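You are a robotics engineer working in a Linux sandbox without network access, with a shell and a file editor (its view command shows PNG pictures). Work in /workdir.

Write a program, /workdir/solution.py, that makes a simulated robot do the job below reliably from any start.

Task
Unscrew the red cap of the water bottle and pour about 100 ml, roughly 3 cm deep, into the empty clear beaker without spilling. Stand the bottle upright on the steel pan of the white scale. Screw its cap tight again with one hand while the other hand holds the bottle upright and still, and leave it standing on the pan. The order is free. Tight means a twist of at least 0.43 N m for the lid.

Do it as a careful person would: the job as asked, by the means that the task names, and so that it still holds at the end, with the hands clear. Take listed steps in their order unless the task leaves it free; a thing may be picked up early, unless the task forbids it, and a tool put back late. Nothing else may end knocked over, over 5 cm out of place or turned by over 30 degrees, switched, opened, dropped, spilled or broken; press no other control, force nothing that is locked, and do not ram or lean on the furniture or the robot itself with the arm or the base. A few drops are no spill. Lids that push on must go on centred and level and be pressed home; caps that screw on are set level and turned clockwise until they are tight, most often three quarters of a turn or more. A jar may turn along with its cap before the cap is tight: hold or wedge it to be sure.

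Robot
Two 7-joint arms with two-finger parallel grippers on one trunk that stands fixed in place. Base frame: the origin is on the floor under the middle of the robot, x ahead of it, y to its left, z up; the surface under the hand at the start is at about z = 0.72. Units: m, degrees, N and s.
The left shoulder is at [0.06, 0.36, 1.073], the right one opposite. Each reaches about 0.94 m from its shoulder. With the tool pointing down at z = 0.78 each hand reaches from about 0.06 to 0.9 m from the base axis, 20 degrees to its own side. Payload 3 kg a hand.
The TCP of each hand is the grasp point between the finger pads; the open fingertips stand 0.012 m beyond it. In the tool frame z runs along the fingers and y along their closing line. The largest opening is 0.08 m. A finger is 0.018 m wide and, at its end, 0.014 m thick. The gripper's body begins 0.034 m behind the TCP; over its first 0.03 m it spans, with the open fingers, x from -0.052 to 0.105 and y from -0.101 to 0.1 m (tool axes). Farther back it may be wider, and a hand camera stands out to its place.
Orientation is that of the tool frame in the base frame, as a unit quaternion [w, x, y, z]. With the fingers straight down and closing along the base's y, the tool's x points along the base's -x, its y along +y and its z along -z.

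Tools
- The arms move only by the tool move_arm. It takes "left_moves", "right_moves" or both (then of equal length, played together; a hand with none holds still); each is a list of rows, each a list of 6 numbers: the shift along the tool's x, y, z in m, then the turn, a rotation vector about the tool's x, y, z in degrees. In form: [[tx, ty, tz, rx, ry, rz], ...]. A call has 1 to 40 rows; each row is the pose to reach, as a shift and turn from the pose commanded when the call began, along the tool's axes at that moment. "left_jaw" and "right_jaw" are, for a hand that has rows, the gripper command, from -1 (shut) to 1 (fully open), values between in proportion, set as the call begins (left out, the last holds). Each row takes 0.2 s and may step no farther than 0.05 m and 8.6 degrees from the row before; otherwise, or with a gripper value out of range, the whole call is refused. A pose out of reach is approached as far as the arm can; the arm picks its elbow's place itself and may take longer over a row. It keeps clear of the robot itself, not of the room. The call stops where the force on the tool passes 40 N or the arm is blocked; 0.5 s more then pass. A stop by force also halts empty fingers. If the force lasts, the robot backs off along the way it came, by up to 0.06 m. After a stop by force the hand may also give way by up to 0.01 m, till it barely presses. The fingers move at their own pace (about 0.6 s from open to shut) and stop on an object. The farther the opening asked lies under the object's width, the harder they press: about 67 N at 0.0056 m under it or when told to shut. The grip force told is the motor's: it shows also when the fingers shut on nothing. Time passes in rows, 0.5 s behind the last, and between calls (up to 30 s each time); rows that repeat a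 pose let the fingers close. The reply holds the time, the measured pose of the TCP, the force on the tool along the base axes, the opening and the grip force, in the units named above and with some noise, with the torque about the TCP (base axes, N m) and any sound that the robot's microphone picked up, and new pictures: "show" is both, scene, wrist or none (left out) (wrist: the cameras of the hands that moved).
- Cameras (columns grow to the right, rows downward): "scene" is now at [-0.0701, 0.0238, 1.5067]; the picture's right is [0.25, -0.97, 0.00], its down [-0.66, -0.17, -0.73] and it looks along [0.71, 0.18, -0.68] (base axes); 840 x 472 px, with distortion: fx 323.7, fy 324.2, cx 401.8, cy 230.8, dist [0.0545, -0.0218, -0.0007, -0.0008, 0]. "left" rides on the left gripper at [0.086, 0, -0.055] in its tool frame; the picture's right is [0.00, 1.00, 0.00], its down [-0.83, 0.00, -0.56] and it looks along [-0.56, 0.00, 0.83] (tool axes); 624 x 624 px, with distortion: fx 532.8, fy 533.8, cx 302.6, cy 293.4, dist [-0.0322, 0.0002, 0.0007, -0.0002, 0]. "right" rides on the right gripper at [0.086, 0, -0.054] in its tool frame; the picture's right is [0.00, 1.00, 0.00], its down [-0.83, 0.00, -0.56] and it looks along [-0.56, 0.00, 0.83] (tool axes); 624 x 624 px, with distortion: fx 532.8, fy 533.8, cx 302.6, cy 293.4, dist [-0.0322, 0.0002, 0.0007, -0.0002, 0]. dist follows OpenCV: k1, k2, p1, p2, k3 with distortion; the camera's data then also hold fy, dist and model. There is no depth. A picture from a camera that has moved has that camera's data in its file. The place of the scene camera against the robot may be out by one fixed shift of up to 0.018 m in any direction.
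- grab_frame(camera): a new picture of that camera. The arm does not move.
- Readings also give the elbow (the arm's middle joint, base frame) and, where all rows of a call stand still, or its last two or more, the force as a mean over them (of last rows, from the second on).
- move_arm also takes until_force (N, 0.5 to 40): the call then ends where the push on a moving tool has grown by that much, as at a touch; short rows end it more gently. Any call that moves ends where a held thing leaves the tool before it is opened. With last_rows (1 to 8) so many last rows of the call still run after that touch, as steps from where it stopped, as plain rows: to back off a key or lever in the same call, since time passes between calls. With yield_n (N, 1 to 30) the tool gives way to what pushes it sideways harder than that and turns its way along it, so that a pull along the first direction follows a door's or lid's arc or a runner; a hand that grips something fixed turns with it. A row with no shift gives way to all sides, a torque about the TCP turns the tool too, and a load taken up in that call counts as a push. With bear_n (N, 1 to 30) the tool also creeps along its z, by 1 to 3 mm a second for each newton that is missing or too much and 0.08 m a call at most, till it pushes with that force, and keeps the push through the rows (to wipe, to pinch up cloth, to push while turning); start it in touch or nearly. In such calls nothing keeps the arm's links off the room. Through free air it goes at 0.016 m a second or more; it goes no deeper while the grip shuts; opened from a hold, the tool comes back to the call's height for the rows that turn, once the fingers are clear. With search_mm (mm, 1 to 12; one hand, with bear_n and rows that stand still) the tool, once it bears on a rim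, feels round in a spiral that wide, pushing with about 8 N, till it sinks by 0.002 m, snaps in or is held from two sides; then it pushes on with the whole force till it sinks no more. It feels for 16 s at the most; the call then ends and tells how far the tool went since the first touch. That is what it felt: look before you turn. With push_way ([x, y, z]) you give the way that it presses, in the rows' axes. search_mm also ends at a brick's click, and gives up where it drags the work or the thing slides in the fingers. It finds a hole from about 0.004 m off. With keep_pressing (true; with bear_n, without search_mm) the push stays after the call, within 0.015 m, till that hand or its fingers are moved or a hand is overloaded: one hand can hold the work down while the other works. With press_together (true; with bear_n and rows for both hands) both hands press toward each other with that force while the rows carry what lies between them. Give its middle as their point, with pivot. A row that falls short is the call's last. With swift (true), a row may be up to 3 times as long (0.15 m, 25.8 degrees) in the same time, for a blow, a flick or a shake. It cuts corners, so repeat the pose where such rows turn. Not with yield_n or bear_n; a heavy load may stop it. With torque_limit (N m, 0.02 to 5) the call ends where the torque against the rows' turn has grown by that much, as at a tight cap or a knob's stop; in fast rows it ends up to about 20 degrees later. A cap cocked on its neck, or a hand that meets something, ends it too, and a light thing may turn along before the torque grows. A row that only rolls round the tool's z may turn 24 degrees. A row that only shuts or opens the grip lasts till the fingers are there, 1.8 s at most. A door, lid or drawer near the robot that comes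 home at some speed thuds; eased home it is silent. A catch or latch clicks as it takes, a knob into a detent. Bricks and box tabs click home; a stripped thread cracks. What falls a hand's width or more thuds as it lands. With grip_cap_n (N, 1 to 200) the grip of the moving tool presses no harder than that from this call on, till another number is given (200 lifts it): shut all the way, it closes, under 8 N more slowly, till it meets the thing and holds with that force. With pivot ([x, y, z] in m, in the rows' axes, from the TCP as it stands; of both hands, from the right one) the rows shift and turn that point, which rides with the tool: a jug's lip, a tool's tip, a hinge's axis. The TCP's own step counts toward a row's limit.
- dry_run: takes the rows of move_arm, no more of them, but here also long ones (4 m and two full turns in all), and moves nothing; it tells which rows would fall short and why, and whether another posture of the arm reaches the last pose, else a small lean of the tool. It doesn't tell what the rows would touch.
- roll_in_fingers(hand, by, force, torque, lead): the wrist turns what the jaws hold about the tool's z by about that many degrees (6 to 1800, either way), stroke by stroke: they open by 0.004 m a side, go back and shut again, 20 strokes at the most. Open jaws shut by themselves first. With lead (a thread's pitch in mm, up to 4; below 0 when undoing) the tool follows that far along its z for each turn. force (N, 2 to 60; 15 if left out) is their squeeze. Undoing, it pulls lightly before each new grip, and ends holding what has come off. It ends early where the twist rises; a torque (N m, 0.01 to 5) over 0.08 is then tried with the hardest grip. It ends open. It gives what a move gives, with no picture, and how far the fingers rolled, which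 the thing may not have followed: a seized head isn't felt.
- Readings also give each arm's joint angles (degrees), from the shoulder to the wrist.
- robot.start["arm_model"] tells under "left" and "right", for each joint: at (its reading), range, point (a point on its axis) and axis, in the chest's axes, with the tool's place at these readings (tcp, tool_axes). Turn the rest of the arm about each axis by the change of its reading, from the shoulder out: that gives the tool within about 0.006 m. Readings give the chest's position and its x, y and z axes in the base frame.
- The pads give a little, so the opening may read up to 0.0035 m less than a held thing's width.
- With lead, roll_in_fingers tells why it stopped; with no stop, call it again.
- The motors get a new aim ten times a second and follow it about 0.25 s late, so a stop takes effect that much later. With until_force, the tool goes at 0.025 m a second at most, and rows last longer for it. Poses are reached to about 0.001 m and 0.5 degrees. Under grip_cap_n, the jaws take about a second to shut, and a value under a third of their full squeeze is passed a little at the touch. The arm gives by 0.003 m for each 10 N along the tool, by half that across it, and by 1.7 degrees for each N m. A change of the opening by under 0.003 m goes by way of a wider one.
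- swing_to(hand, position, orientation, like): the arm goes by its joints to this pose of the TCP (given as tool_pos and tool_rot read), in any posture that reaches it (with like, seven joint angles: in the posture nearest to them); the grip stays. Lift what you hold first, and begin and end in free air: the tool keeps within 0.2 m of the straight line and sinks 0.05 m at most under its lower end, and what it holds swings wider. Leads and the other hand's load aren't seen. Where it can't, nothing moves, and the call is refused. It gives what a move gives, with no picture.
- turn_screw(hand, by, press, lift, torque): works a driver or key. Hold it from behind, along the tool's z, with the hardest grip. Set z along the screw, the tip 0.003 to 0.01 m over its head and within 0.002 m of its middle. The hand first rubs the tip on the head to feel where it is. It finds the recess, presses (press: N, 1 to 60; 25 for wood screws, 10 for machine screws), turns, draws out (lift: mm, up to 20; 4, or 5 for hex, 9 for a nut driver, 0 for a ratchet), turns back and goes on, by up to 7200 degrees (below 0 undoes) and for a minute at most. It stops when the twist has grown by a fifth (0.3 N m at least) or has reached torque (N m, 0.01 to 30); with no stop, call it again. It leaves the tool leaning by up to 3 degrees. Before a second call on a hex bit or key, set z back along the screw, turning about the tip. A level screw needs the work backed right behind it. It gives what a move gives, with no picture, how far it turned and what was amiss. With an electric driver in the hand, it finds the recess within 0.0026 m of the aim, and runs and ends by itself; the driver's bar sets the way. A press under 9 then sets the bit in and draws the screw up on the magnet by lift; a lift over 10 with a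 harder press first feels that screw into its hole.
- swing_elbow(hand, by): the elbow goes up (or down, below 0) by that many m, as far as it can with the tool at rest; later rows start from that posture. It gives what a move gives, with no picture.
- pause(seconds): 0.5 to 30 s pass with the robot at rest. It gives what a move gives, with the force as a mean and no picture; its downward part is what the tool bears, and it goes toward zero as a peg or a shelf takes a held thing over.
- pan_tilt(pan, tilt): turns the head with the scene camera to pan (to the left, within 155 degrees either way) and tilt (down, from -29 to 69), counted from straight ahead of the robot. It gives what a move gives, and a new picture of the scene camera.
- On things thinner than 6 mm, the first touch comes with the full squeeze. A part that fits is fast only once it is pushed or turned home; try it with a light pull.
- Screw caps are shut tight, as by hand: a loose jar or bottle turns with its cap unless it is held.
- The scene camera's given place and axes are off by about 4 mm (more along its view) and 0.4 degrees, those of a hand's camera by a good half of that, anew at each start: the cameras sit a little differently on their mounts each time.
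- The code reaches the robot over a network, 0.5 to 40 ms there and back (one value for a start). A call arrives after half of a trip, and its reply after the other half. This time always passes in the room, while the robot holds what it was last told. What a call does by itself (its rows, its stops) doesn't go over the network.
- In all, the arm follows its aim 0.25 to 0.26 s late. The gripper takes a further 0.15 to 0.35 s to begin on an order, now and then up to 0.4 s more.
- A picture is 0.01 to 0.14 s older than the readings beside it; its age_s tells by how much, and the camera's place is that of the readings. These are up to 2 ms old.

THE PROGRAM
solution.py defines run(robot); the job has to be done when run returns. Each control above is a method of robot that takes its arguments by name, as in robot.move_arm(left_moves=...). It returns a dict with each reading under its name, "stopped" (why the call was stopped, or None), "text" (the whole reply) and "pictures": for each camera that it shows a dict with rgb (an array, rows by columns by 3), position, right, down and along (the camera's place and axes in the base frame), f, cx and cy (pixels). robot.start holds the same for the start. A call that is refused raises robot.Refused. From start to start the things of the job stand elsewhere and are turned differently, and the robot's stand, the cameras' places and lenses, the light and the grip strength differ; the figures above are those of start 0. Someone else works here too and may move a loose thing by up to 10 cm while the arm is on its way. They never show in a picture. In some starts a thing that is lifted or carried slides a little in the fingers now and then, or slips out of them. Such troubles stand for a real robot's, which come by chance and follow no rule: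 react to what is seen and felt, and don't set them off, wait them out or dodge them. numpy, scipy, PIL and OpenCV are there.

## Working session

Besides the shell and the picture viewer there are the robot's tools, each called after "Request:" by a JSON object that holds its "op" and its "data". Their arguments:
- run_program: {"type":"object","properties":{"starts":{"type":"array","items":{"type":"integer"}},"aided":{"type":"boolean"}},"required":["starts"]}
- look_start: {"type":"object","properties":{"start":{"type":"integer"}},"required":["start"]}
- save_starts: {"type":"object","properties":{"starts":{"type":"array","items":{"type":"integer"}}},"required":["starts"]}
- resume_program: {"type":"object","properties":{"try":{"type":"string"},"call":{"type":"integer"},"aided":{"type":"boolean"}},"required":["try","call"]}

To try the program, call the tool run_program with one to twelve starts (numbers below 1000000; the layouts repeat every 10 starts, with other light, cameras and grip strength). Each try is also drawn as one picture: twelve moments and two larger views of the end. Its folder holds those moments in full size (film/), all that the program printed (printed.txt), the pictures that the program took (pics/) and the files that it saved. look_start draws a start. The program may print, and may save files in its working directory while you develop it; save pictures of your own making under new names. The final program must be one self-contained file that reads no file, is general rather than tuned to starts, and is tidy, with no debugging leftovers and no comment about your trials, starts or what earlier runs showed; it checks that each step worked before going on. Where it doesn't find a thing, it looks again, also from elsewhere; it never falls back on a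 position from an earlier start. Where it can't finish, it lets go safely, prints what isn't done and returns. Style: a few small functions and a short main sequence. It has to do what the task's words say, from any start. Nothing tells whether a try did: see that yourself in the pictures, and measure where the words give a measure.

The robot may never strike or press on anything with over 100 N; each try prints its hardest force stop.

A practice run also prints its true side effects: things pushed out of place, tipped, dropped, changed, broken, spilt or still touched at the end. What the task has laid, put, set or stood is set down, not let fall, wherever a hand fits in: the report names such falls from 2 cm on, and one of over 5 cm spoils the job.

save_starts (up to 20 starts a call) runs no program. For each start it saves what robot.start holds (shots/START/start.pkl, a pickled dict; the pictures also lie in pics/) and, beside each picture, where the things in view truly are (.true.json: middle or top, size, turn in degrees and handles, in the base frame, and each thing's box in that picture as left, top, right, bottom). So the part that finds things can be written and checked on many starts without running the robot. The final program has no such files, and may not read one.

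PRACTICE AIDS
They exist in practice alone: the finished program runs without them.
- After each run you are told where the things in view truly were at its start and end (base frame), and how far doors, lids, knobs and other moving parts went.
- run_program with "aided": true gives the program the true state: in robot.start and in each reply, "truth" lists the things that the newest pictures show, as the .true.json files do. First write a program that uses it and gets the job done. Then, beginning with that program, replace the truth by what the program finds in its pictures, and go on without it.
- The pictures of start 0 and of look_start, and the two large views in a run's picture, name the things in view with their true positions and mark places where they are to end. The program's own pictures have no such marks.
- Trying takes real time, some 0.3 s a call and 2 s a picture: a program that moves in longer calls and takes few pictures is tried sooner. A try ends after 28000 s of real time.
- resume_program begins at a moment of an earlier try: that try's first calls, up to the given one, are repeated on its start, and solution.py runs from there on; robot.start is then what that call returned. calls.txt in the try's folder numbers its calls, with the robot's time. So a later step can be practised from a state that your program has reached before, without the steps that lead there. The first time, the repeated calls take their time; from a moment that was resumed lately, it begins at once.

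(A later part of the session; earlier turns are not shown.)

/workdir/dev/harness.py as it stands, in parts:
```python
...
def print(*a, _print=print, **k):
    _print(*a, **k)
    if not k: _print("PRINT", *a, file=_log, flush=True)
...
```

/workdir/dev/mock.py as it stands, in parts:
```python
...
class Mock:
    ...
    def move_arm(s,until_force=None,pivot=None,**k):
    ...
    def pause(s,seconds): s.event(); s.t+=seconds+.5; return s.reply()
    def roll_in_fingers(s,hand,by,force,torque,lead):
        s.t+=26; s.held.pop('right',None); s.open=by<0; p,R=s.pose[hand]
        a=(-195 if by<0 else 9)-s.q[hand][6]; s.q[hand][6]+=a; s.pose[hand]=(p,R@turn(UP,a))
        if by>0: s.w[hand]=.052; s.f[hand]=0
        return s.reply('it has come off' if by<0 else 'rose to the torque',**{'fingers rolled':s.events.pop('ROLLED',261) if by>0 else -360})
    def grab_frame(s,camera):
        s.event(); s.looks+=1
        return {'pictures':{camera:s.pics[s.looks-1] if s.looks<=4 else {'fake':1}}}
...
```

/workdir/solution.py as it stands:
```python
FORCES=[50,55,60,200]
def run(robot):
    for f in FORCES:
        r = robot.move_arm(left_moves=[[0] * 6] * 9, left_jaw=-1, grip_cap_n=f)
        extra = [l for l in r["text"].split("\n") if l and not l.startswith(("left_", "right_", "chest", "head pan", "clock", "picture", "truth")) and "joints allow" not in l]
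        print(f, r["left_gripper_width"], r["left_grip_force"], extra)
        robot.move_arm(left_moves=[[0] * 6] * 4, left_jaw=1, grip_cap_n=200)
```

Request:
{"op": "resume_program", "data": {"try": "029_start60", "call": 32}}

```text
start 60: the program ran to its end; ended at 93 s after 8 calls; force stops 0; side effects: none; picture: runs/036_start60/film.png
truly, at the start (base frame, m): deionised water bottle middle [0.548, 0.213, 0.841], turned 55.0 degrees; lab beaker middle [0.543, 0.015, 0.767], turned 141.0 degrees; top of the scale pan top [0.489, -0.196, 0.76], turned 95.0 degrees; lid middle [0.548, 0.213, 0.955], turned 55.0 degrees; scale tare button middle [0.594, -0.134, 0.759], slid to -0.0 (shut 0.0, open 0.004); scale pan middle [0.489, -0.196, 0.757], slid to 0.0002 (shut 0.0, open 0.004); counting scale middle [0.519, -0.193, 0.738], turned 95.0 degrees; circuit board middle [0.747, 0.04, 0.784], turned -90.0 degrees
truly, at the end (base frame, m): deionised water bottle middle [0.45, 0.103, 0.841], turned 37.0 degrees; lab beaker middle [0.543, 0.015, 0.767], turned 141.0 degrees; top of the scale pan top [0.489, -0.196, 0.76], turned 95.0 degrees; lid middle [0.45, 0.103, 0.955], turned 37.0 degrees; scale tare button middle [0.594, -0.134, 0.759], slid to -0.0 (shut 0.0, open 0.004); scale pan middle [0.489, -0.196, 0.757], slid to 0.0002 (shut 0.0, open 0.004); circuit board middle [0.747, 0.04, 0.784], turned -90.0 degrees; counting scale middle [0.519, -0.193, 0.738], turned 95.0 degrees; board rack middle [0.792, 0.04, 0.745], turned -90.0 degrees; stock bin middle [0.715, 0.455, 0.782], turned -90.0 degrees
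truly, parts that move: scale tare button slides from 0 (shut) to 4 (open) mm: -0 at the start, -0 to -0 on the way, -0 at the end; scale pan slides from 0 (shut) to 4 (open) mm: 0.2 at the start, 0.2 to 0.2 on the way, 0.2 at the end
50 0.0696 48.3 []
55 0.0692 54.7 []
60 0.0689 61.8 []
200 0.069 62.1 []
```

```bash
cd /workdir; for n in 002 003 004 005 006 007 008 009 010 011; do echo "== $n"; d=runs/${n}_start0; grep -o "jaw=-\?[0-9.]*[^)]*)\|roll_in_fingers([^)]*)\|torque_limit=[0-9.]*\|cap=[0-9]*" $d/solution.py | tail -8 | tr '\n' ';' | cut -c1-600; echo; grep -i "heard\|crack" $d/printed.txt | cut -c1-200 | head -3; done; grep -rn -i "crush\|broke" dev/*.py dev/old/*.py | cut -c1-200 | head
```

```text
== 002
jaw=None,**k);

== 003
jaw=None,**k);jaw=0.3);

clock: 93.8 | heard: crack | fingers rolled: -390.0 | strokes: 3 | stopped: it has come off its thread and is still held
== 004
jaw=None,**k);jaw=0.3);

== 005
jaw=None,**k);

== 006
jaw=None,**k);

== 007
jaw=None,**k);

clock: 383.6 | heard: crack, thud | fingers rolled: 90.0 | strokes: 2 | stopped: the grip shut on nothing
== 008
jaw=None,**k);

== 009
jaw=None,**k);

== 010
jaw=None,**k);

== 011
jaw=None,**k);

dev/clean_028.py:594:    """Close the left hand round the bottle, softly enough not to crush it."""
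dev/p_job.py:85:    """Close the left hand round the bottle, softly enough not to crush it."""
dev/old/p_job.py:104:    """Close the left hand round the bottle, softly enough not to crush it."""
```

```bash
cd /workdir; ls runs/028_start60/pics/*.png | xargs -n1 basename | tr '\n' ' '; cat dev/mont.py; for d in runs/028_*; do echo $(basename $d) $(awk '{if($4=="roll_in_fingers")printf "%.1f ", $2-p; p=$2}' $d/calls.txt) $(awk '{if($4=="pause" && $2-p>12)n++; p=$2}END{print "w"n}' $d/calls.txt); done;  for d in runs/027_*; do echo $(basename $d) $(awk '{if($4=="roll_in_fingers")printf "%.1f ", $2-p; p=$2}' $d/calls.txt); done
```

```text
000_left.png 000_right.png 000_scene.png 002_left.png 005_right.png 007_left.png 010_right.png 014_left.png 017_left.png 033_left.png 038_right.png 040_right.png 064_right.png 069_right.png 071_right.png 077_right.png 084_right.png 089_right.png 102_right.png 104_right.png 111_right.png 114_right.png 129_right.png 131_right.png 133_right.png 145_right.png 147_right.png 148_right.png import sys,cv2,numpy as np
out=sys.argv[1]; n=int(sys.argv[2]); sc=float(sys.argv[3]); ims=[cv2.imread(f) for f in sys.argv[4:]]
H=max(i.shape[0] for i in ims); W=max(i.shape[1] for i in ims)
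ims=[cv2.copyMakeBorder(i,0,H-i.shape[0],0,W-i.shape[1],0) for i in ims]
while len(ims)%n: ims.append(ims[0]*0)
m=np.vstack([np.hstack(ims[k:k+n]) for k in range(0,len(ims),n)])
cv2.imwrite(out,cv2.resize(m,None,fx=sc,fy=sc,interpolation=cv2.INTER_AREA if sc<1 else cv2.INTER_CUBIC))
028_start60 23.4 28.6 w2
028_start61 23.0 28.2 w1
028_start62 23.2 28.5 w1
028_start63 23.2 28.5 w1
028_start64 23.3 28.6 w1
028_start65 22.6 28.5 w1
028_start66 23.5 28.2 w1
028_start67 23.0 28.1 w1
028_start68 23.1 29.5 w1
028_start69 22.8 28.1 w1
028_start70 23.4 28.2 w1
028_start71 22.8 28.1 w1
027_start37 22.9 28.3
027_start40 23.5 28.2
027_start41 23.1 28.2
027_start42 23.0 29.6
027_start43 23.4 28.4
027_start44 23.7 28.4
027_start45 23.4 27.4
027_start46 22.7 28.4
027_start48 23.1 28.6
027_start49 23.9 28.0
027_start55 22.7 28.3
027_start57 23.1 28.3
```

```bash
cd /workdir; tail -25 runs/003_start0/solution.py | cut -c1-200; grep -v "^left_\|^right_" runs/003_start0/printed.txt | tail -12 | cut -c1-260; echo ======; tail -16 runs/004_start0/solution.py | cut -c1-200;  tail -8 runs/004_start0/printed.txt | cut -c1-260; echo =====; tail -22 runs/007_start0/solution.py | cut -c1-200; tail -14 runs/007_start0/printed.txt | cut -c1-260
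```

```text
def truth(r,name):
    t=r['truth']
    if isinstance(t,dict): t=t.get('things',t)
    for th in t:
        if th['name']==name: return th

def brief(r):
    return ' | '.join(l for l in r['text'].split('\n') if not l.startswith(('left_','right_','chest','head pan')))
def run(robot):
    b=Bot(robot)
    B=np.array([0.548,0.213,0.72]); K=np.array([0.543,0.015,0.815])
    R=side(-50)
    r=b.call('swing_to',hand='left',position=(B+UP*0.30-R[:,2]*0.15).tolist(),orientation=quat(R),like=[-30,30,30,138,106,67,2])
    b.go('left',B+UP*0.11-R[:,2]*0.10)
    for t in (1,1,1,3,3,3,10,10,10):
        r=b.call('pause',seconds=t); print(t,r['left_mean force'])
    b.go('left',B+UP*0.11-R[:,2]*0.005,step=0.01); b.show('left')
    r=b.jaw('left',-1); b.show('left')
    D=down(45)
    b.go('right',B+UP*0.33,D); b.show('right'); b.pic('right')
    b.go('right',B+UP*0.28,D); b.show('right'); b.pic('right')
    b.go('right',B+UP*0.238,D,step=0.01,jaw=0.3); b.show('right'); b.pic('right')
    b.jaw('right',-1); b.show('right'); b.pic('right'); b.pic('scene')
    r=b.call('roll_in_fingers',hand='right',by=-900,force=50,torque=2,lead=-3); print(brief(r)); b.show('right'); b.pic('right')
    print(r['truth'])
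10 [-0.03, 0.03, 0.09]
10 [-0.05, 0.0, 0.03]
10 [0.05, -0.07, 0.06]
 t 54.1 left [0.5461, 0.2169, 0.8288] F [-0.7, 0.5, -0.5] T [0.01, -0.01, 0.01] w 0.0797 0.0 q [-7.9, 33.0, 5.2, 142.9, 126.3, 85.2, 1.7] stop None
 t 55.8 left [0.5459, 0.2167, 0.8291] F [-0.07, -0.11, 0.3] T [0.01, -0.01, 0.04] w 0.0673 45.5 q [-7.9, 33.0, 5.2, 143.0, 126.4, 85.2, 1.5] stop None
 t 58.6 right [0.5492, 0.2127, 1.0492] F [1.1, -1.0, -0.2] T [0.04, -0.03, -0.01] w 0.08 0.0 q [39.8, 42.7, 16.3, 60.0, -11.2, 78.6, 9.3] stop None
 t 59.5 right [0.5485, 0.2143, 1.0005] F [0.6, -0.5, 0.3] T [-0.02, 0.0, 0.0] w 0.08 0.0 q [39.5, 43.9, 16.1, 65.1, -11.6, 72.5, 9.6] stop None
 t 61.1 right [0.5458, 0.2118, 0.9576] F [-0.3, 1.1, -0.3] T [0.0, 0.0, 0.02] w 0.0519 0.1 q [39.1, 44.7, 15.8, 70.0, -12.0, 66.8, 10.1] stop None
 t 62.8 right [0.5462, 0.2117, 0.9581] F [0.31, -0.36, 0.1] T [0.0, -0.03, -0.01] w 0.0337 67.0 q [39.1, 44.7, 15.7, 69.9, -12.1, 66.9, 10.1] stop None
clock: 93.8 | heard: crack | fingers rolled: -390.0 | strokes: 3 | stopped: it has come off its thread and is still held
 t 93.8 right [0.5489, 0.213, 0.9685] F [0.8, -0.4, 0.8] T [0.02, 0.01, -0.01] w 0.0342 44.6 q [22.8, 52.7, 44.4, 66.4, -35.6, 74.1, -190.0] stop it has come off its thread and is still held
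[{'name': 'deionised water bottle', 'centre': [0.55, 0.213, 0.842], 'size': [0.076, 0.076, 0.243], 'yaw': 53.0, 'tilt': 0, 'foot_top_z': [0.72, 0.963]}, {'name': 'lab beaker', 'centre': [0.543, 0.015, 0.767], 'size': [0.075, 0.071, 0.095], 'yaw': 140.0, 'tilt'
======
    b=Bot(robot)
    B=np.array([0.548,0.213,0.72]); K=np.array([0.543,0.015,0.815])
    R=side(-50)
    r=b.call('swing_to',hand='left',position=(B+UP*0.30-R[:,2]*0.15).tolist(),orientation=quat(R),like=[-30,30,30,138,106,67,2])
    b.fine('left',B+UP*0.11-R[:,2]*0.10,R)
    b.fine('left',B+UP*0.11-R[:,2]*0.004,R,step=0.01); b.show('left')
    r=b.jaw('left',-1,grip_cap_n=35); b.show('left'); b.call('pause',seconds=1); b.show('left')
    D=down(45)
    b.fine('right',B+UP*0.30,D); b.show('right')
    b.fine('right',B+UP*0.238,D,step=0.01,jaw=0.3); b.show('right')
    b.jaw('right',-1); b.call('pause',seconds=1); b.show('right'); b.show('left');tr(b)
    r=b.call('roll_in_fingers',hand='right',by=-900,force=40,torque=2,lead=-3); print(brief(r)); b.show('right'); b.show('left'); b.pic('right')
    tr(b)
    p,D=b.pose('right')
    b.go('right',p+UP*0.04,D); b.pic('right')
    b.go('right',[0.45,-0.2,1.1],D); b.pic('right'); b.pic('left')
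     {'name': 'lab beaker', 'centre': [0.543, 0.015, 0.767], 'size': [0.075, 0.071, 0.095], 'yaw': 140.0, 'tilt': 0, 'foot_top_z': [0.72, 0.815]}
     {'name': 'lid', 'centre': [0.548, 0.213, 0.956], 'size': [0.035, 0.035, 0.022], 'yaw': 55.0, 'tilt': 0, 'foot_top_z': [0.944, 0.967]}
clock: 61.8 | fingers rolled: -390.0 | strokes: 3 | stopped: it has come off its thread and is still held
 t 61.8 right [0.5474, 0.2127, 0.9667] F [0.0, -0.1, 0.0] T [0.0, 0.05, 0.03] w 0.0337 37.4 q [22.0, 52.3, 44.9, 67.8, -35.6, 72.9, -190.0] stop it has come off its thread and is still held
 t 61.8 left [0.5454, 0.2167, 0.83] F [-0.9, 0.6, 0.5] T [-0.04, -0.05, -0.01] w 0.0674 29.9 q [-7.3, 32.7, 4.8, 143.2, 126.6, 85.3, 1.7] stop it has come off its thread and is still held
     {'name': 'deionised water bottle', 'centre': [0.548, 0.213, 0.842], 'size': [0.076, 0.076, 0.243], 'yaw': 55.0, 'tilt': 0, 'foot_top_z': [0.72, 0.963]}
     {'name': 'lab beaker', 'centre': [0.543, 0.015, 0.767], 'size': [0.075, 0.071, 0.095], 'yaw': 140.0, 'tilt': 0, 'foot_top_z': [0.72, 0.815]}
     {'name': 'lid', 'centre': [0.547, 0.213, 0.964], 'size': [0.035, 0.035, 0.022], 'yaw': 84.0, 'tilt': 0, 'foot_top_z': [0.953, 0.975]}
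=====
def lookat(target,h,elev,dist):
    R=rot(UP,h)@rot([0,1,0],-(90-elev-34.2))@np.diag([-1.,1,-1])
    cam=target-R@np.array([-0.562,0,0.827])*dist
    return cam-R@np.array([0.086,0,-0.055]),R
def path(b,h,poses,**k):
    r=b.call('move_arm',**{h+'_moves':b.rows(h,poses)},**k)
    if r['stopped']: print('STOP',r['stopped'])
    return r
def run(robot):
    b=Bot(robot)
    B=np.array([0.548,0.213,0.72]); D=down(45)
    p,_=b.pose('right'); b.go('right',p+UP*0.08)
    b.go('right',B+UP*0.33,D); b.fine('right',B+UP*0.275,D); b.pic('right'); b.show('right')
    r=b.go('right',B+UP*0.236,D,step=0.004,until_force=4); b.call('pause',seconds=1); b.show('right'); tr(b,['lid']); b.pic('right')
    r=b.call('roll_in_fingers',hand='right',by=900,force=40,torque=0.65,lead=3); print(brief(r)); b.show('right'); b.show('left'); b.pic('right')
    tr(b)
    b.jaw('right',-1); r=b.call('pause',seconds=1); b.show('right'); print([k for k in r.keys()])
    for i in range(8):
        r=b.call('move_arm',right_moves=[[0,0,0,0,0,1]]*3); print(brief(r)); b.show('right')
        if abs(r['right_torque'][2])>0.8: break
    tr(b)
    b.jaw('right',1)
 t 390.3 right [0.549, 0.2136, 0.9742] F [1.62, 0.5, 2.65] T [-0.05, -0.02, 0.24] w 0.0171 66.4 q [22.5, 52.3, 44.9, 66.5, -35.5, 74.0, -66.5] stop None
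clock: 391.4 | right joints allow a turn about the tool's z of: [200.0, -150.0]
 t 391.4 right [0.5491, 0.2138, 0.9746] F [1.34, 0.8, 1.42] T [0.02, -0.03, 0.39] w 0.0172 67.1 q [23.0, 52.4, 44.5, 66.0, -35.5, 74.5, -65.6] stop None
clock: 392.5 | right joints allow a turn about the tool's z of: [200.0, -150.0]
 t 392.5 right [0.5489, 0.2129, 0.9743] F [1.72, 1.11, 2.51] T [0.07, -0.04, 0.41] w 0.0172 67.5 q [22.8, 52.2, 44.4, 66.4, -35.3, 74.3, -64.6] stop None
clock: 393.6 | right joints allow a turn about the tool's z of: [190.0, -150.0]
 t 393.6 right [0.5491, 0.2131, 0.9745] F [1.75, 0.95, 1.16] T [0.05, -0.06, 0.38] w 0.0173 67.4 q [22.9, 52.1, 44.3, 66.3, -35.2, 74.2, -63.9] stop None
clock: 394.8 | right joints allow a turn about the tool's z of: [190.0, -150.0]
 t 394.8 right [0.5487, 0.2138, 0.9746] F [2.13, 0.51, 0.73] T [0.01, -0.07, 0.41] w 0.0173 67.1 q [23.1, 52.1, 44.0, 66.3, -35.1, 74.2, -62.7] stop None
clock: 395.9 | right joints allow a turn about the tool's z of: [190.0, -150.0]
 t 395.9 right [0.5484, 0.2137, 0.9746] F [2.8, 0.7, 0.01] T [0.07, -0.14, 0.49] w 0.0175 67.3 q [23.2, 52.1, 44.0, 66.1, -34.9, 74.5, -62.2] stop None
     {'name': 'deionised water bottle', 'centre': [0.553, 0.21, 0.842], 'yaw': 55.0, 'tilt': 0, 'foot_top_z': [0.721, 0.964]}
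     {'name': 'lab beaker', 'centre': [0.543, 0.015, 0.767], 'yaw': 140.0, 'tilt': 0, 'foot_top_z': [0.72, 0.815]}
     {'name': 'lid', 'centre': [0.617, 0.086, 0.737], 'yaw': -180.0, 'tilt': 90, 'foot_top_z': [0.714, 0.761]}
```

```bash
cd /workdir; cat > dev/x0.py <<'E'
def show(tag, r):
    extra = [l for l in r["text"].split("\n") if l and not l.startswith(("left_", "right_", "chest", "head pan", "clock", "picture", "truth")) and "joints allow" not in l]
    print(tag, "t", r["clock"], "L", r["left_gripper_width"], r["left_grip_force"], r.get("left_mean force", r["left_wrist_force"]), r["left_torque"],
          "R", r["right_tool_pos"], r["right_gripper_width"], r["right_grip_force"], r.get("right_mean force", r["right_wrist_force"]), r["right_torque"], extra)
    return "crack" in r["text"]
Z = [[0] * 6]
E
cat dev/x0.py - > solution.py <<'E'
def run(robot):
    if show("right full", robot.move_arm(right_moves=Z * 9, right_jaw=-1, grip_cap_n=200)): return
    if show("pause", robot.pause(seconds=3)): return
    for f in 40, 45, 50, 55, 60, 200:
        if show(f"left {f}", robot.move_arm(left_moves=Z * 9, left_jaw=-1, grip_cap_n=f)): return
        if show("pause", robot.pause(seconds=2)): return
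    show("left 35", robot.move_arm(left_moves=Z * 9, left_jaw=-1, grip_cap_n=35))
    for i in range(8):
        if show(f"side {i}", robot.move_arm(right_moves=[[0, 0.002, 0, 0, 0, 0]] * 4)): return
E
```

```text
(no output)
```

Request:
{"op": "resume_program", "data": {"try": "029_start60", "call": 36}}

```text
start 60: the program ran to its end; ended at 132 s after 23 calls; force stops 0; side effects: water bottle is still touched; water bottle/cap is still touched; picture: runs/037_start60/film.png
truly, at the start (base frame, m): deionised water bottle middle [0.548, 0.213, 0.841], turned 55.0 degrees; lab beaker middle [0.543, 0.015, 0.767], turned 141.0 degrees; top of the scale pan top [0.489, -0.196, 0.76], turned 95.0 degrees; lid middle [0.548, 0.213, 0.955], turned 55.0 degrees; scale tare button middle [0.594, -0.134, 0.759], slid to -0.0 (shut 0.0, open 0.004); scale pan middle [0.489, -0.196, 0.757], slid to 0.0002 (shut 0.0, open 0.004); counting scale middle [0.519, -0.193, 0.738], turned 95.0 degrees; circuit board middle [0.747, 0.04, 0.784], turned -90.0 degrees
truly, at the end (base frame, m): deionised water bottle middle [0.445, 0.102, 0.842], turned 37.0 degrees; lab beaker middle [0.543, 0.015, 0.767], turned 141.0 degrees; top of the scale pan top [0.489, -0.196, 0.76], turned 95.0 degrees; lid middle [0.441, 0.102, 0.956], turned 36.0 degrees; scale tare button middle [0.594, -0.134, 0.759], slid to -0.0 (shut 0.0, open 0.004); scale pan middle [0.489, -0.196, 0.757], slid to 0.0002 (shut 0.0, open 0.004); counting scale middle [0.519, -0.193, 0.738], turned 95.0 degrees
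truly, parts that move: scale tare button slides from 0 (shut) to 4 (open) mm: -0 at the start, -0 to -0 on the way, -0 at the end; scale pan slides from 0 (shut) to 4 (open) mm: 0.2 at the start, 0.2 to 0.2 on the way, 0.2 at the end
 R [0.4507, 0.1026, 0.9536] 0.0334 62.0 [-0.96, 0.01, 0.14] [0.0, -0.01, -0.02] []
pause t 104.3 L 0.0697 46.2 [0.56, -0.16, 0.07] [0.02, 0.0, 0.05] R [0.4507, 0.1026, 0.9536] 0.0334 61.7 [-0.82, 0.0, 0.18] [-0.03, -0.02, -0.07] []
left 55 t 106.6 L 0.0697 45.6 [0.65, -0.22, 0.05] [0.0, 0.05, 0.06] R [0.4508, 0.1026, 0.9536] 0.0334 61.9 [-0.77, 0.25, 0.44] [0.02, 0.0, -0.05] []
pause t 109.1 L 0.0697 45.6 [0.74, -0.04, 0.1] [0.1, 0.04, 0.08] R [0.4508, 0.1026, 0.9536] 0.0334 62.0 [-0.53, 0.17, 0.2] [-0.05, -0.1, -0.05] []
left 60 t 111.4 L 0.0691 58.3 [2.02, 0.38, 0.15] [0.02, 0.01, -0.02] R [0.4507, 0.1027, 0.9537] 0.0334 61.7 [-1.31, -0.16, 0.58] [0.0, -0.06, 0.01] []
pause t 113.9 L 0.0691 58.6 [1.58, 0.54, 1.78] [0.05, 0.21, 0.0] R [0.4505, 0.1027, 0.9536] 0.0334 62.1 [-1.51, -0.09, 0.44] [0.01, -0.08, 0.01] []
left 200 t 116.2 L 0.0691 58.3 [0.95, 0.57, 4.07] [0.22, 0.3, -0.02] R [0.4505, 0.1027, 0.9536] 0.0334 61.9 [-2.01, 0.08, 0.28] [0.04, -0.04, 0.06] []
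pause t 118.7 L 0.0691 58.5 [1.24, 0.55, 4.18] [-0.14, 0.35, -0.16] R [0.4505, 0.1026, 0.9535] 0.0334 62.2 [-1.99, -0.08, 0.04] [0.11, -0.18, 0.11] []
left 35 t 121.1 L 0.0704 38.0 [1.38, -0.4, 0.65] [-0.16, 0.34, -0.04] R [0.4506, 0.1026, 0.9535] 0.0334 62.2 [-1.96, 0.45, -0.06] [0.12, -0.1, 0.09] []
side 0 t 122.4 L 0.0704 38.6 [-2.19, 0.1, 0.16] [-0.08, -0.04, -0.11] R [0.4491, 0.1034, 0.9533] 0.0334 62.3 [1.83, -0.85, 1.72] [0.08, -0.22, 0.1] []
side 1 t 123.7 L 0.0704 38.7 [-4.67, 1.27, 1.05] [-0.02, -0.2, -0.15] R [0.448, 0.1034, 0.9535] 0.0334 61.8 [4.97, -0.75, 2.27] [0.03, -0.35, 0.12] []
side 2 t 125.0 L 0.0704 39.1 [-5.97, 0.74, 0.85] [-0.03, -0.35, -0.16] R [0.447, 0.103, 0.9536] 0.0333 62.3 [6.84, 0.15, 2.22] [0.03, -0.37, 0.17] []
side 3 t 126.3 L 0.0703 39.2 [-8.38, 0.26, 1.54] [0.13, -0.54, -0.19] R [0.4456, 0.1027, 0.9537] 0.0333 62.5 [9.11, 0.36, -0.15] [0.05, -0.44, 0.13] []
side 4 t 127.6 L 0.0703 39.2 [-9.52, 1.19, 3.95] [0.05, -0.65, -0.19] R [0.4444, 0.1028, 0.9537] 0.0333 61.9 [10.35, -0.23, 1.34] [0.02, -0.49, 0.19] []
side 5 t 128.9 L 0.0704 39.2 [-11.97, 1.13, 4.96] [0.14, -0.96, -0.27] R [0.4426, 0.1024, 0.9538] 0.0333 62.2 [12.58, 0.43, 0.36] [-0.03, -0.56, 0.19] []
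side 6 t 130.2 L 0.0704 39.5 [-13.53, 1.42, 5.76] [0.13, -1.05, -0.3] R [0.4414, 0.1025, 0.9541] 0.0333 62.1 [14.3, -0.2, 0.61] [-0.02, -0.6, 0.24] []
side 7 t 132.1 L 0.0707 38.3 [-14.59, 1.52, 4.78] [-0.08, -1.12, -0.32] R [0.4405, 0.1022, 0.9541] 0.0333 62.5 [15.39, -0.95, -0.05] [-0.11, -0.71, 0.31] []
```

```bash
cd /workdir; cat dev/x0.py - > solution.py <<'E'
def run(robot):
    for tq in 0.65, 0.8, 1.0, 1.3, 1.6, 2.0:
        if show(f"tq {tq}", robot.roll_in_fingers(hand="right", by=200, force=40, torque=tq, lead=3)): return
E
```

```text
(no output)
```

Request:
{"op": "resume_program", "data": {"try": "029_start60", "call": 36}}

```text
start 60: the program ran to its end; ended at 184 s after 6 calls; force stops 0; side effects: water bottle is still touched; picture: runs/038_start60/film.png
truly, at the start (base frame, m): deionised water bottle middle [0.548, 0.213, 0.841], turned 55.0 degrees; lab beaker middle [0.543, 0.015, 0.767], turned 141.0 degrees; top of the scale pan top [0.489, -0.196, 0.76], turned 95.0 degrees; lid middle [0.548, 0.213, 0.955], turned 55.0 degrees; scale tare button middle [0.594, -0.134, 0.759], slid to -0.0 (shut 0.0, open 0.004); scale pan middle [0.489, -0.196, 0.757], slid to 0.0002 (shut 0.0, open 0.004); counting scale middle [0.519, -0.193, 0.738], turned 95.0 degrees; circuit board middle [0.747, 0.04, 0.784], turned -90.0 degrees
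truly, at the end (base frame, m): deionised water bottle middle [0.452, 0.106, 0.845], turned 24.0 degrees; lab beaker middle [0.543, 0.015, 0.767], turned 141.0 degrees; top of the scale pan top [0.489, -0.196, 0.76], turned 95.0 degrees; lid middle [0.454, 0.128, 0.957], turned 24.0 degrees; scale tare button middle [0.594, -0.134, 0.759], slid to -0.0 (shut 0.0, open 0.004); scale pan middle [0.489, -0.196, 0.757], slid to 0.0002 (shut 0.0, open 0.004); counting scale middle [0.519, -0.193, 0.738], turned 95.0 degrees; board rack middle [0.792, 0.04, 0.745], turned -90.0 degrees; stock bin middle [0.715, 0.455, 0.782], turned -90.0 degrees
truly, parts that move: scale tare button slides from 0 (shut) to 4 (open) mm: -0 at the start, -0 to -0 on the way, -0 at the end; scale pan slides from 0 (shut) to 4 (open) mm: 0.2 at the start, 0.2 to 0.2 on the way, 0.2 at the end
tq 0.65 t 97.7 L 0.0703 37.2 [-0.72, -0.31, 0.07] [0.02, -0.01, 0.02] R [0.4499, 0.1027, 0.9539] 0.0518 0.0 [0.06, 0.14, -0.08] [0.03, 0.0, 0.02] ['fingers rolled: 1.0', 'strokes: 2', 'stopped: the twist at the wrist rose to the torque asked for']
tq 0.8 t 111.5 L 0.0703 37.0 [-0.53, 0.18, -0.03] [0.02, 0.05, -0.05] R [0.4493, 0.102, 0.954] 0.0519 0.1 [0.03, -0.22, -0.08] [0.01, 0.01, -0.03] ['fingers rolled: 1.0', 'strokes: 2', 'stopped: the twist at the wrist rose to the torque asked for']
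tq 1.0 t 127.1 L 0.0703 37.3 [-0.26, -0.35, -0.12] [-0.01, 0.03, -0.02] R [0.4485, 0.1021, 0.9543] 0.0519 0.1 [0.02, 0.19, -0.01] [-0.02, 0.02, 0.01] ['fingers rolled: 31.0', 'strokes: 2', 'stopped: the twist at the wrist rose to the torque asked for']
tq 1.3 t 150.3 L 0.0702 36.0 [-1.22, -0.11, -0.07] [-0.04, -0.08, 0.05] R [0.4531, 0.1048, 0.9559] 0.0522 0.1 [1.44, -0.11, 0.53] [-0.01, 0.02, 0.03] ['fingers rolled: 200.0', 'strokes: 2']
tq 1.6 t 181.6 L 0.0689 34.1 [0.83, 1.06, -0.11] [0.07, 0.03, -0.01] R [0.4472, 0.1029, 0.9579] 0.0519 0.1 [-0.73, -1.17, 0.22] [0.0, -0.02, 0.01] ['fingers rolled: 174.0', 'strokes: 3', 'stopped: it turns too hard, or the strokes slip, at about 1.04 N m']
tq 2.0 t 184.0 L 0.0689 33.9 [-0.4, -0.5, -0.4] [-0.02, -0.02, -0.01] R [0.443, 0.1032, 0.9582] 0.0002 21.2 [-0.2, -0.6, 0.3] [-0.02, 0.03, 0.03] ['fingers rolled: 0.0', 'strokes: 0', 'stopped: the grip shut on nothing']
```

```bash
cd /workdir; cat dev/x0.py - > solution.py <<'E'
def run(robot):
    show("left full", robot.move_arm(left_moves=Z * 9, left_jaw=-1, grip_cap_n=200))
    show("right full", robot.move_arm(right_moves=Z * 9, right_jaw=-1, grip_cap_n=200))
    show("undo", robot.roll_in_fingers(hand="right", by=-900, force=50, torque=2, lead=-3))
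    show("pause", robot.pause(seconds=2))
E
```

```text
(no output)
```

Request:
{"op": "resume_program", "data": {"try": "029_start60", "call": 36}}

```text
start 60: the program ran to its end; ended at 115 s after 4 calls; force stops 0; side effects: water bottle broken; water bottle is still touched; water bottle/cap is still touched; picture: runs/039_start60/film.png
truly, at the start (base frame, m): deionised water bottle middle [0.548, 0.213, 0.841], turned 55.0 degrees; lab beaker middle [0.543, 0.015, 0.767], turned 141.0 degrees; top of the scale pan top [0.489, -0.196, 0.76], turned 95.0 degrees; lid middle [0.548, 0.213, 0.955], turned 55.0 degrees; scale tare button middle [0.594, -0.134, 0.759], slid to -0.0 (shut 0.0, open 0.004); scale pan middle [0.489, -0.196, 0.757], slid to 0.0002 (shut 0.0, open 0.004); counting scale middle [0.519, -0.193, 0.738], turned 95.0 degrees; circuit board middle [0.747, 0.04, 0.784], turned -90.0 degrees
truly, at the end (base frame, m): deionised water bottle middle [0.449, 0.103, 0.842], turned 37.0 degrees; lab beaker middle [0.543, 0.015, 0.767], turned 141.0 degrees; top of the scale pan top [0.489, -0.196, 0.76], turned 95.0 degrees; lid middle [0.449, 0.102, 0.964], turned 46.0 degrees; scale tare button middle [0.594, -0.134, 0.759], slid to -0.0 (shut 0.0, open 0.004); scale pan middle [0.489, -0.196, 0.757], slid to 0.0002 (shut 0.0, open 0.004); counting scale middle [0.519, -0.193, 0.738], turned 95.0 degrees; board rack middle [0.792, 0.04, 0.745], turned -90.0 degrees; stock bin middle [0.715, 0.455, 0.782], turned -90.0 degrees
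truly, parts that move: scale tare button slides from 0 (shut) to 4 (open) mm: -0 at the start, -0 to -0 on the way, -0 at the end; scale pan slides from 0 (shut) to 4 (open) mm: 0.2 at the start, 0.2 to 0.2 on the way, 0.2 at the end
left full t 85.8 L 0.0689 62.5 [-0.2, 0.12, 0.12] [-0.01, -0.03, 0.02] R [0.4508, 0.1026, 0.9535] 0.0803 0.1 [0.28, 0.13, -0.18] [0.0, -0.03, -0.01] []
right full t 88.9 L 0.0689 62.1 [1.06, 0.13, 0.08] [0.04, 0.06, 0.03] R [0.4506, 0.1026, 0.9535] 0.0334 61.7 [-0.95, -0.13, 0.18] [0.01, -0.02, 0.0] []
undo t 112.2 L 0.055 50.8 [-0.5, 0.4, 0.3] [-0.07, 0.05, -0.03] R [0.4491, 0.1016, 0.9625] 0.0334 48.8 [0.1, -0.4, -1.1] [-0.02, 0.01, -0.01] ['heard: crack', 'fingers rolled: -370.0', 'strokes: 3', 'stopped: it has come off its thread and is still held']
pause t 114.8 L 0.055 50.8 [-0.09, 0.3, 0.01] [-0.06, 0.06, 0.0] R [0.4491, 0.1016, 0.9625] 0.0333 60.7 [0.06, 0.07, 0.03] [0.0, 0.0, 0.0] []
```

```bash
cd /workdir; cat dev/x0.py - > solution.py <<'E'
def run(robot):
    for f in 20, 25, 28, 30, 32, 34, 36, 38, 40, 42, 44, 46, 48, 50, 55, 60:
        robot.move_arm(left_moves=Z * 4, left_jaw=1, grip_cap_n=200)
        r = robot.move_arm(left_moves=Z * 9, left_jaw=-1, grip_cap_n=f)
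        q = robot.pause(seconds=2)
        print(f, r["left_gripper_width"], r["left_grip_force"], q["left_gripper_width"], q["left_grip_force"], "crack" in r["text"], "crack" in q["text"])
        if "crack" in r["text"] + q["text"]: return
E
```

```text
(no output)
```

Request:
{"op": "resume_program", "data": {"try": "029_start60", "call": 39}}

```text
start 60: the simulator could not run this start; take another
```

Request:
{"op": "resume_program", "data": {"try": "029_start60", "call": 39}}

```text
start 60: the program ran to its end; ended at 179 s after 27 calls; force stops 0; side effects: water bottle broken; water bottle is still touched; water bottle/cap is still touched; picture: runs/041_start60/film.png
truly, at the start (base frame, m): deionised water bottle middle [0.548, 0.213, 0.841], turned 55.0 degrees; lab beaker middle [0.543, 0.015, 0.767], turned 141.0 degrees; top of the scale pan top [0.489, -0.196, 0.76], turned 95.0 degrees; lid middle [0.548, 0.213, 0.955], turned 55.0 degrees; scale tare button middle [0.594, -0.134, 0.759], slid to -0.0 (shut 0.0, open 0.004); scale pan middle [0.489, -0.196, 0.757], slid to 0.0002 (shut 0.0, open 0.004); counting scale middle [0.519, -0.193, 0.738], turned 95.0 degrees; circuit board middle [0.747, 0.04, 0.784], turned -90.0 degrees
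truly, at the end (base frame, m): deionised water bottle middle [0.45, 0.103, 0.841], turned 38.0 degrees; lab beaker middle [0.543, 0.015, 0.767], turned 141.0 degrees; top of the scale pan top [0.489, -0.196, 0.76], turned 95.0 degrees; lid middle [0.45, 0.101, 1.01], turned 43.0 degrees; scale tare button middle [0.594, -0.134, 0.759], slid to -0.0 (shut 0.0, open 0.004); scale pan middle [0.489, -0.196, 0.757], slid to 0.0002 (shut 0.0, open 0.004); circuit board middle [0.747, 0.04, 0.784], turned -90.0 degrees; counting scale middle [0.519, -0.193, 0.738], turned 95.0 degrees; circuit board middle [0.787, 0.04, 0.784], turned -90.0 degrees; board rack middle [0.792, 0.04, 0.745], turned -90.0 degrees; circuit board middle [0.827, 0.04, 0.784], turned -90.0 degrees; relay middle [0.69, 0.429, 0.739], turned -92.0 degrees; stock bin middle [0.715, 0.455, 0.782], turned -90.0 degrees
truly, parts that move: scale tare button slides from 0 (shut) to 4 (open) mm: -0 at the start, -0 to -0 on the way, -0 at the end; scale pan slides from 0 (shut) to 4 (open) mm: 0.2 at the start, 0.2 to 0.2 on the way, 0.2 at the end
20 0.0697 16.3 0.0697 16.2 False False
25 0.069 21.9 0.069 21.9 False False
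28 0.0684 26.2 0.0684 26.8 False False
30 0.0684 26.3 0.0684 26.2 False False
32 0.0684 28.6 0.0684 28.8 False False
34 0.0681 29.3 0.0681 29.3 False False
36 0.0671 31.8 0.0671 31.5 False False
38 0.066 32.9 0.066 33.4 False False
40 0.0661 33.8 0.0661 33.3 True False
```

```bash
cd /workdir; cat >> dev/x0.py <<'E'
def yaws(robot):
    r = robot.grab_frame(camera="right")
    return [(t["name"][-6:], t["yaw"], t["tilt"], t["centre"]) for t in r["truth"] if t["name"] in ("lid", "deionised water bottle")]
def regrip(robot, f):
    robot.move_arm(left_moves=Z * 4, left_jaw=1, grip_cap_n=200)
    r = robot.move_arm(left_moves=Z * 9, left_jaw=-1, grip_cap_n=f)
    print("grip", f, r["left_gripper_width"], r["left_grip_force"], "crack" in r["text"])
def roll(robot, by, tq, force=40):
    r = robot.roll_in_fingers(hand="right", by=by, force=force, torque=tq, lead=3 if by > 0 else -3)
    print(" roll", by, tq, "t", r["clock"], "L", r["left_gripper_width"], r["left_grip_force"], "rolled", r["fingers rolled"], r["stopped"], "crack" in r["text"], yaws(robot))
    return r
E
cat dev/x0.py - > solution.py <<'E'
def run(robot):
    print(yaws(robot))
    for f in 28, 24, 20, 16:
        regrip(robot, f)
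        for tq in 0.55, 0.65, 0.8:
            r = roll(robot, 30, tq)
            if r["fingers rolled"] > 20: break
E
```

```text
(no output)
```

Request:
{"op": "resume_program", "data": {"try": "029_start60", "call": 36, "aided": true}}

```text
start 60: the program ran to its end; ended at 270 s after 33 calls; force stops 0; side effects: water bottle is still touched; picture: runs/042_start60/film.png
truly, at the start (base frame, m): deionised water bottle middle [0.548, 0.213, 0.841], turned 55.0 degrees; lab beaker middle [0.543, 0.015, 0.767], turned 141.0 degrees; top of the scale pan top [0.489, -0.196, 0.76], turned 95.0 degrees; lid middle [0.548, 0.213, 0.955], turned 55.0 degrees; scale tare button middle [0.594, -0.134, 0.759], slid to -0.0 (shut 0.0, open 0.004); scale pan middle [0.489, -0.196, 0.757], slid to 0.0002 (shut 0.0, open 0.004); counting scale middle [0.519, -0.193, 0.738], turned 95.0 degrees; circuit board middle [0.747, 0.04, 0.784], turned -90.0 degrees
truly, at the end (base frame, m): deionised water bottle middle [0.45, 0.102, 0.842], turned 25.0 degrees; lab beaker middle [0.543, 0.015, 0.767], turned 141.0 degrees; top of the scale pan top [0.489, -0.196, 0.76], turned 95.0 degrees; lid middle [0.45, 0.103, 0.956], turned 25.0 degrees; scale tare button middle [0.594, -0.134, 0.759], slid to -0.0 (shut 0.0, open 0.004); scale pan middle [0.489, -0.196, 0.757], slid to 0.0002 (shut 0.0, open 0.004); circuit board middle [0.747, 0.04, 0.784], turned -90.0 degrees; counting scale middle [0.519, -0.193, 0.738], turned 95.0 degrees; circuit board middle [0.787, 0.04, 0.784], turned -90.0 degrees; board rack middle [0.792, 0.04, 0.745], turned -90.0 degrees; circuit board middle [0.827, 0.04, 0.784], turned -90.0 degrees; relay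 middle [0.69, 0.429, 0.739], turned -92.0 degrees; stock bin middle [0.715, 0.455, 0.782], turned -90.0 degrees
truly, parts that move: scale tare button slides from 0 (shut) to 4 (open) mm: -0 at the start, -0 to -0 on the way, -0 at the end; scale pan slides from 0 (shut) to 4 (open) mm: 0.2 at the start, 0.2 to 0.2 on the way, 0.2 at the end
[('bottle', 37.0, 0, [0.45, 0.103, 0.841]), ('lid', 37.0, 0, [0.45, 0.103, 0.955])]
grip 28 0.071 28.7 False
 roll 30 0.55 t 102.8 L 0.071 28.4 rolled 1.0 the twist at the wrist rose to the torque asked for False [('bottle', 37.0, 0, [0.45, 0.103, 0.842]), ('lid', 37.0, 0, [0.45, 0.103, 0.956])]
 roll 30 0.65 t 116.5 L 0.071 28.5 rolled 1.0 the twist at the wrist rose to the torque asked for False [('bottle', 37.0, 0, [0.45, 0.103, 0.842]), ('lid', 37.0, 0, [0.45, 0.104, 0.956])]
 roll 30 0.8 t 130.9 L 0.0709 28.4 rolled 17.0 the twist at the wrist rose to the torque asked for False [('bottle', 36.0, 0, [0.449, 0.104, 0.842]), ('lid', 36.0, 0, [0.449, 0.104, 0.956])]
grip 24 0.0717 21.9 False
 roll 30 0.55 t 149.5 L 0.0694 21.7 rolled 1.0 the twist at the wrist rose to the torque asked for False [('bottle', 27.0, 0, [0.449, 0.102, 0.842]), ('lid', 27.0, 0, [0.45, 0.102, 0.956])]
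 roll 30 0.65 t 163.2 L 0.0691 24.8 rolled 1.0 the twist at the wrist rose to the torque asked for False [('bottle', 25.0, 0, [0.449, 0.102, 0.842]), ('lid', 25.0, 0, [0.449, 0.103, 0.956])]
 roll 30 0.8 t 177.0 L 0.0691 25.0 rolled 1.0 the twist at the wrist rose to the torque asked for False [('bottle', 25.0, 0, [0.449, 0.102, 0.842]), ('lid', 25.0, 0, [0.449, 0.103, 0.956])]
grip 20 0.0702 16.3 False
 roll 30 0.55 t 195.3 L 0.0701 19.4 rolled 1.0 the twist at the wrist rose to the torque asked for False [('bottle', 25.0, 0, [0.45, 0.102, 0.842]), ('lid', 25.0, 0, [0.45, 0.102, 0.956])]
 roll 30 0.65 t 209.0 L 0.0701 19.0 rolled 1.0 the twist at the wrist rose to the torque asked for False [('bottle', 25.0, 0, [0.45, 0.102, 0.842]), ('lid', 25.0, 0, [0.45, 0.103, 0.956])]
 roll 30 0.8 t 223.1 L 0.0701 19.1 rolled 10.0 the twist at the wrist rose to the torque asked for False [('bottle', 25.0, 0, [0.45, 0.103, 0.842]), ('lid', 25.0, 0, [0.45, 0.103, 0.956])]
grip 16 0.0709 10.4 False
 roll 30 0.55 t 241.8 L 0.071 12.1 rolled 1.0 the twist at the wrist rose to the torque asked for False [('bottle', 23.0, 0, [0.45, 0.103, 0.842]), ('lid', 23.0, 0, [0.45, 0.103, 0.956])]
 roll 30 0.65 t 255.8 L 0.0702 15.9 rolled 1.0 the twist at the wrist rose to the torque asked for False [('bottle', 25.0, 0, [0.45, 0.103, 0.842]), ('lid', 25.0, 0, [0.45, 0.103, 0.956])]
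 roll 30 0.8 t 270.2 L 0.0702 15.8 rolled 10.0 the twist at the wrist rose to the torque asked for False [('bottle', 25.0, 0, [0.45, 0.102, 0.842]), ('lid', 25.0, 0, [0.45, 0.103, 0.956])]
```

```bash
cd /workdir; cat dev/x0.py - > solution.py <<'E'
def run(robot):
    print(yaws(robot))
    regrip(robot, 24)
    robot.move_arm(right_moves=Z * 9, right_jaw=-1, grip_cap_n=22)
    roll(robot, -900, 2)
    robot.move_arm(right_moves=[[0, 0, -0.02, 0, 0, 0], [0, 0, -0.045, 0, 0, 0]])
    q = robot.pause(seconds=20); print("held", q["left_gripper_width"], q["left_grip_force"], yaws(robot))
    for f in 24, 24, 24, 26, 26, 24, 28, 28, 24, 30, 30, 24, 32, 32, 24, 34, 34, 24, 36, 24, 38, 24, 40, 24:
        robot.move_arm(left_moves=Z * 4, left_jaw=1, grip_cap_n=200)
        r = robot.move_arm(left_moves=Z * 9, left_jaw=-1, grip_cap_n=f)
        q = robot.pause(seconds=2)
        print(f, r["left_gripper_width"], r["left_grip_force"], q["left_gripper_width"], "crack" in r["text"] + q["text"], end=" | ")
        if "crack" in r["text"] + q["text"]: break
    print(yaws(robot))
E
```

```text
(no output)
```

Request:
{"op": "resume_program", "data": {"try": "029_start60", "call": 36, "aided": true}}

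```text
start 60: the program ran to its end; ended at 308 s after 82 calls; force stops 0; side effects: water bottle is still touched; water bottle/cap is still touched; picture: runs/043_start60/film.png
truly, at the start (base frame, m): deionised water bottle middle [0.548, 0.213, 0.841], turned 55.0 degrees; lab beaker middle [0.543, 0.015, 0.767], turned 141.0 degrees; top of the scale pan top [0.489, -0.196, 0.76], turned 95.0 degrees; lid middle [0.548, 0.213, 0.955], turned 55.0 degrees; scale tare button middle [0.594, -0.134, 0.759], slid to -0.0 (shut 0.0, open 0.004); scale pan middle [0.489, -0.196, 0.757], slid to 0.0002 (shut 0.0, open 0.004); counting scale middle [0.519, -0.193, 0.738], turned 95.0 degrees; circuit board middle [0.747, 0.04, 0.784], turned -90.0 degrees
truly, at the end (base frame, m): deionised water bottle middle [0.45, 0.103, 0.841], turned 37.0 degrees; lab beaker middle [0.543, 0.015, 0.767], turned 141.0 degrees; top of the scale pan top [0.489, -0.196, 0.76], turned 95.0 degrees; lid middle [0.45, 0.103, 1.01], turned 43.0 degrees; scale tare button middle [0.594, -0.134, 0.759], slid to -0.0 (shut 0.0, open 0.004); scale pan middle [0.489, -0.196, 0.757], slid to 0.0002 (shut 0.0, open 0.004); circuit board middle [0.747, 0.04, 0.784], turned -90.0 degrees; counting scale middle [0.519, -0.193, 0.738], turned 95.0 degrees; board rack middle [0.792, 0.04, 0.745], turned -90.0 degrees; stock bin middle [0.715, 0.455, 0.782], turned -90.0 degrees
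truly, parts that move: scale tare button slides from 0 (shut) to 4 (open) mm: -0 at the start, -0 to -0 on the way, -0 at the end; scale pan slides from 0 (shut) to 4 (open) mm: 0.2 at the start, 0.2 to 0.2 on the way, 0.2 at the end
[('bottle', 37.0, 0, [0.45, 0.103, 0.841]), ('lid', 37.0, 0, [0.45, 0.103, 0.955])]
grip 24 0.0717 21.4 False
 roll -900 2 t 117.1 L 0.0717 21.5 rolled -370.0 it has come off its thread and is still held False [('bottle', 38.0, 0, [0.45, 0.103, 0.842]), ('lid', 43.0, 1, [0.451, 0.103, 0.964])]
held 0.0717 20.9 [('bottle', 38.0, 0, [0.45, 0.103, 0.842]), ('lid', 43.0, 1, [0.45, 0.103, 1.01])]
24 0.0716 20.9 0.0716 False | 24 0.0714 20.8 0.0714 False | 24 0.0713 23.8 0.0713 False | 26 0.0713 22.9 0.0713 False | 26 0.0714 23.1 0.0714 False | 24 0.0717 21.2 0.0717 False | 28 0.0715 26.9 0.0715 False | 28 0.071 26.2 0.071 False | 24 0.0716 20.6 0.0716 False | 30 0.0712 26.9 0.0712 False | 30 0.0709 26.9 0.0709 False | 24 0.0716 21.0 0.0716 False | 32 0.0707 27.9 0.0707 False | 32 0.0702 27.6 0.0702 False | 24 0.0708 20.2 0.0708 False | 34 0.0695 29.7 0.0695 False | 34 0.0691 29.2 0.0691 False | 24 0.0701 22.4 0.0701 False | 36 0.0677 31.3 0.0677 False | 24 0.0684 21.7 0.0684 False | 38 0.0672 31.9 0.0672 False | 24 0.0678 22.0 0.0678 False | 40 0.0665 33.5 0.0665 False | 24 0.0675 21.0 0.0675 False | [('bottle', 37.0, 0, [0.45, 0.103, 0.841]), ('lid', 43.0, 1, [0.45, 0.103, 1.01])]
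```

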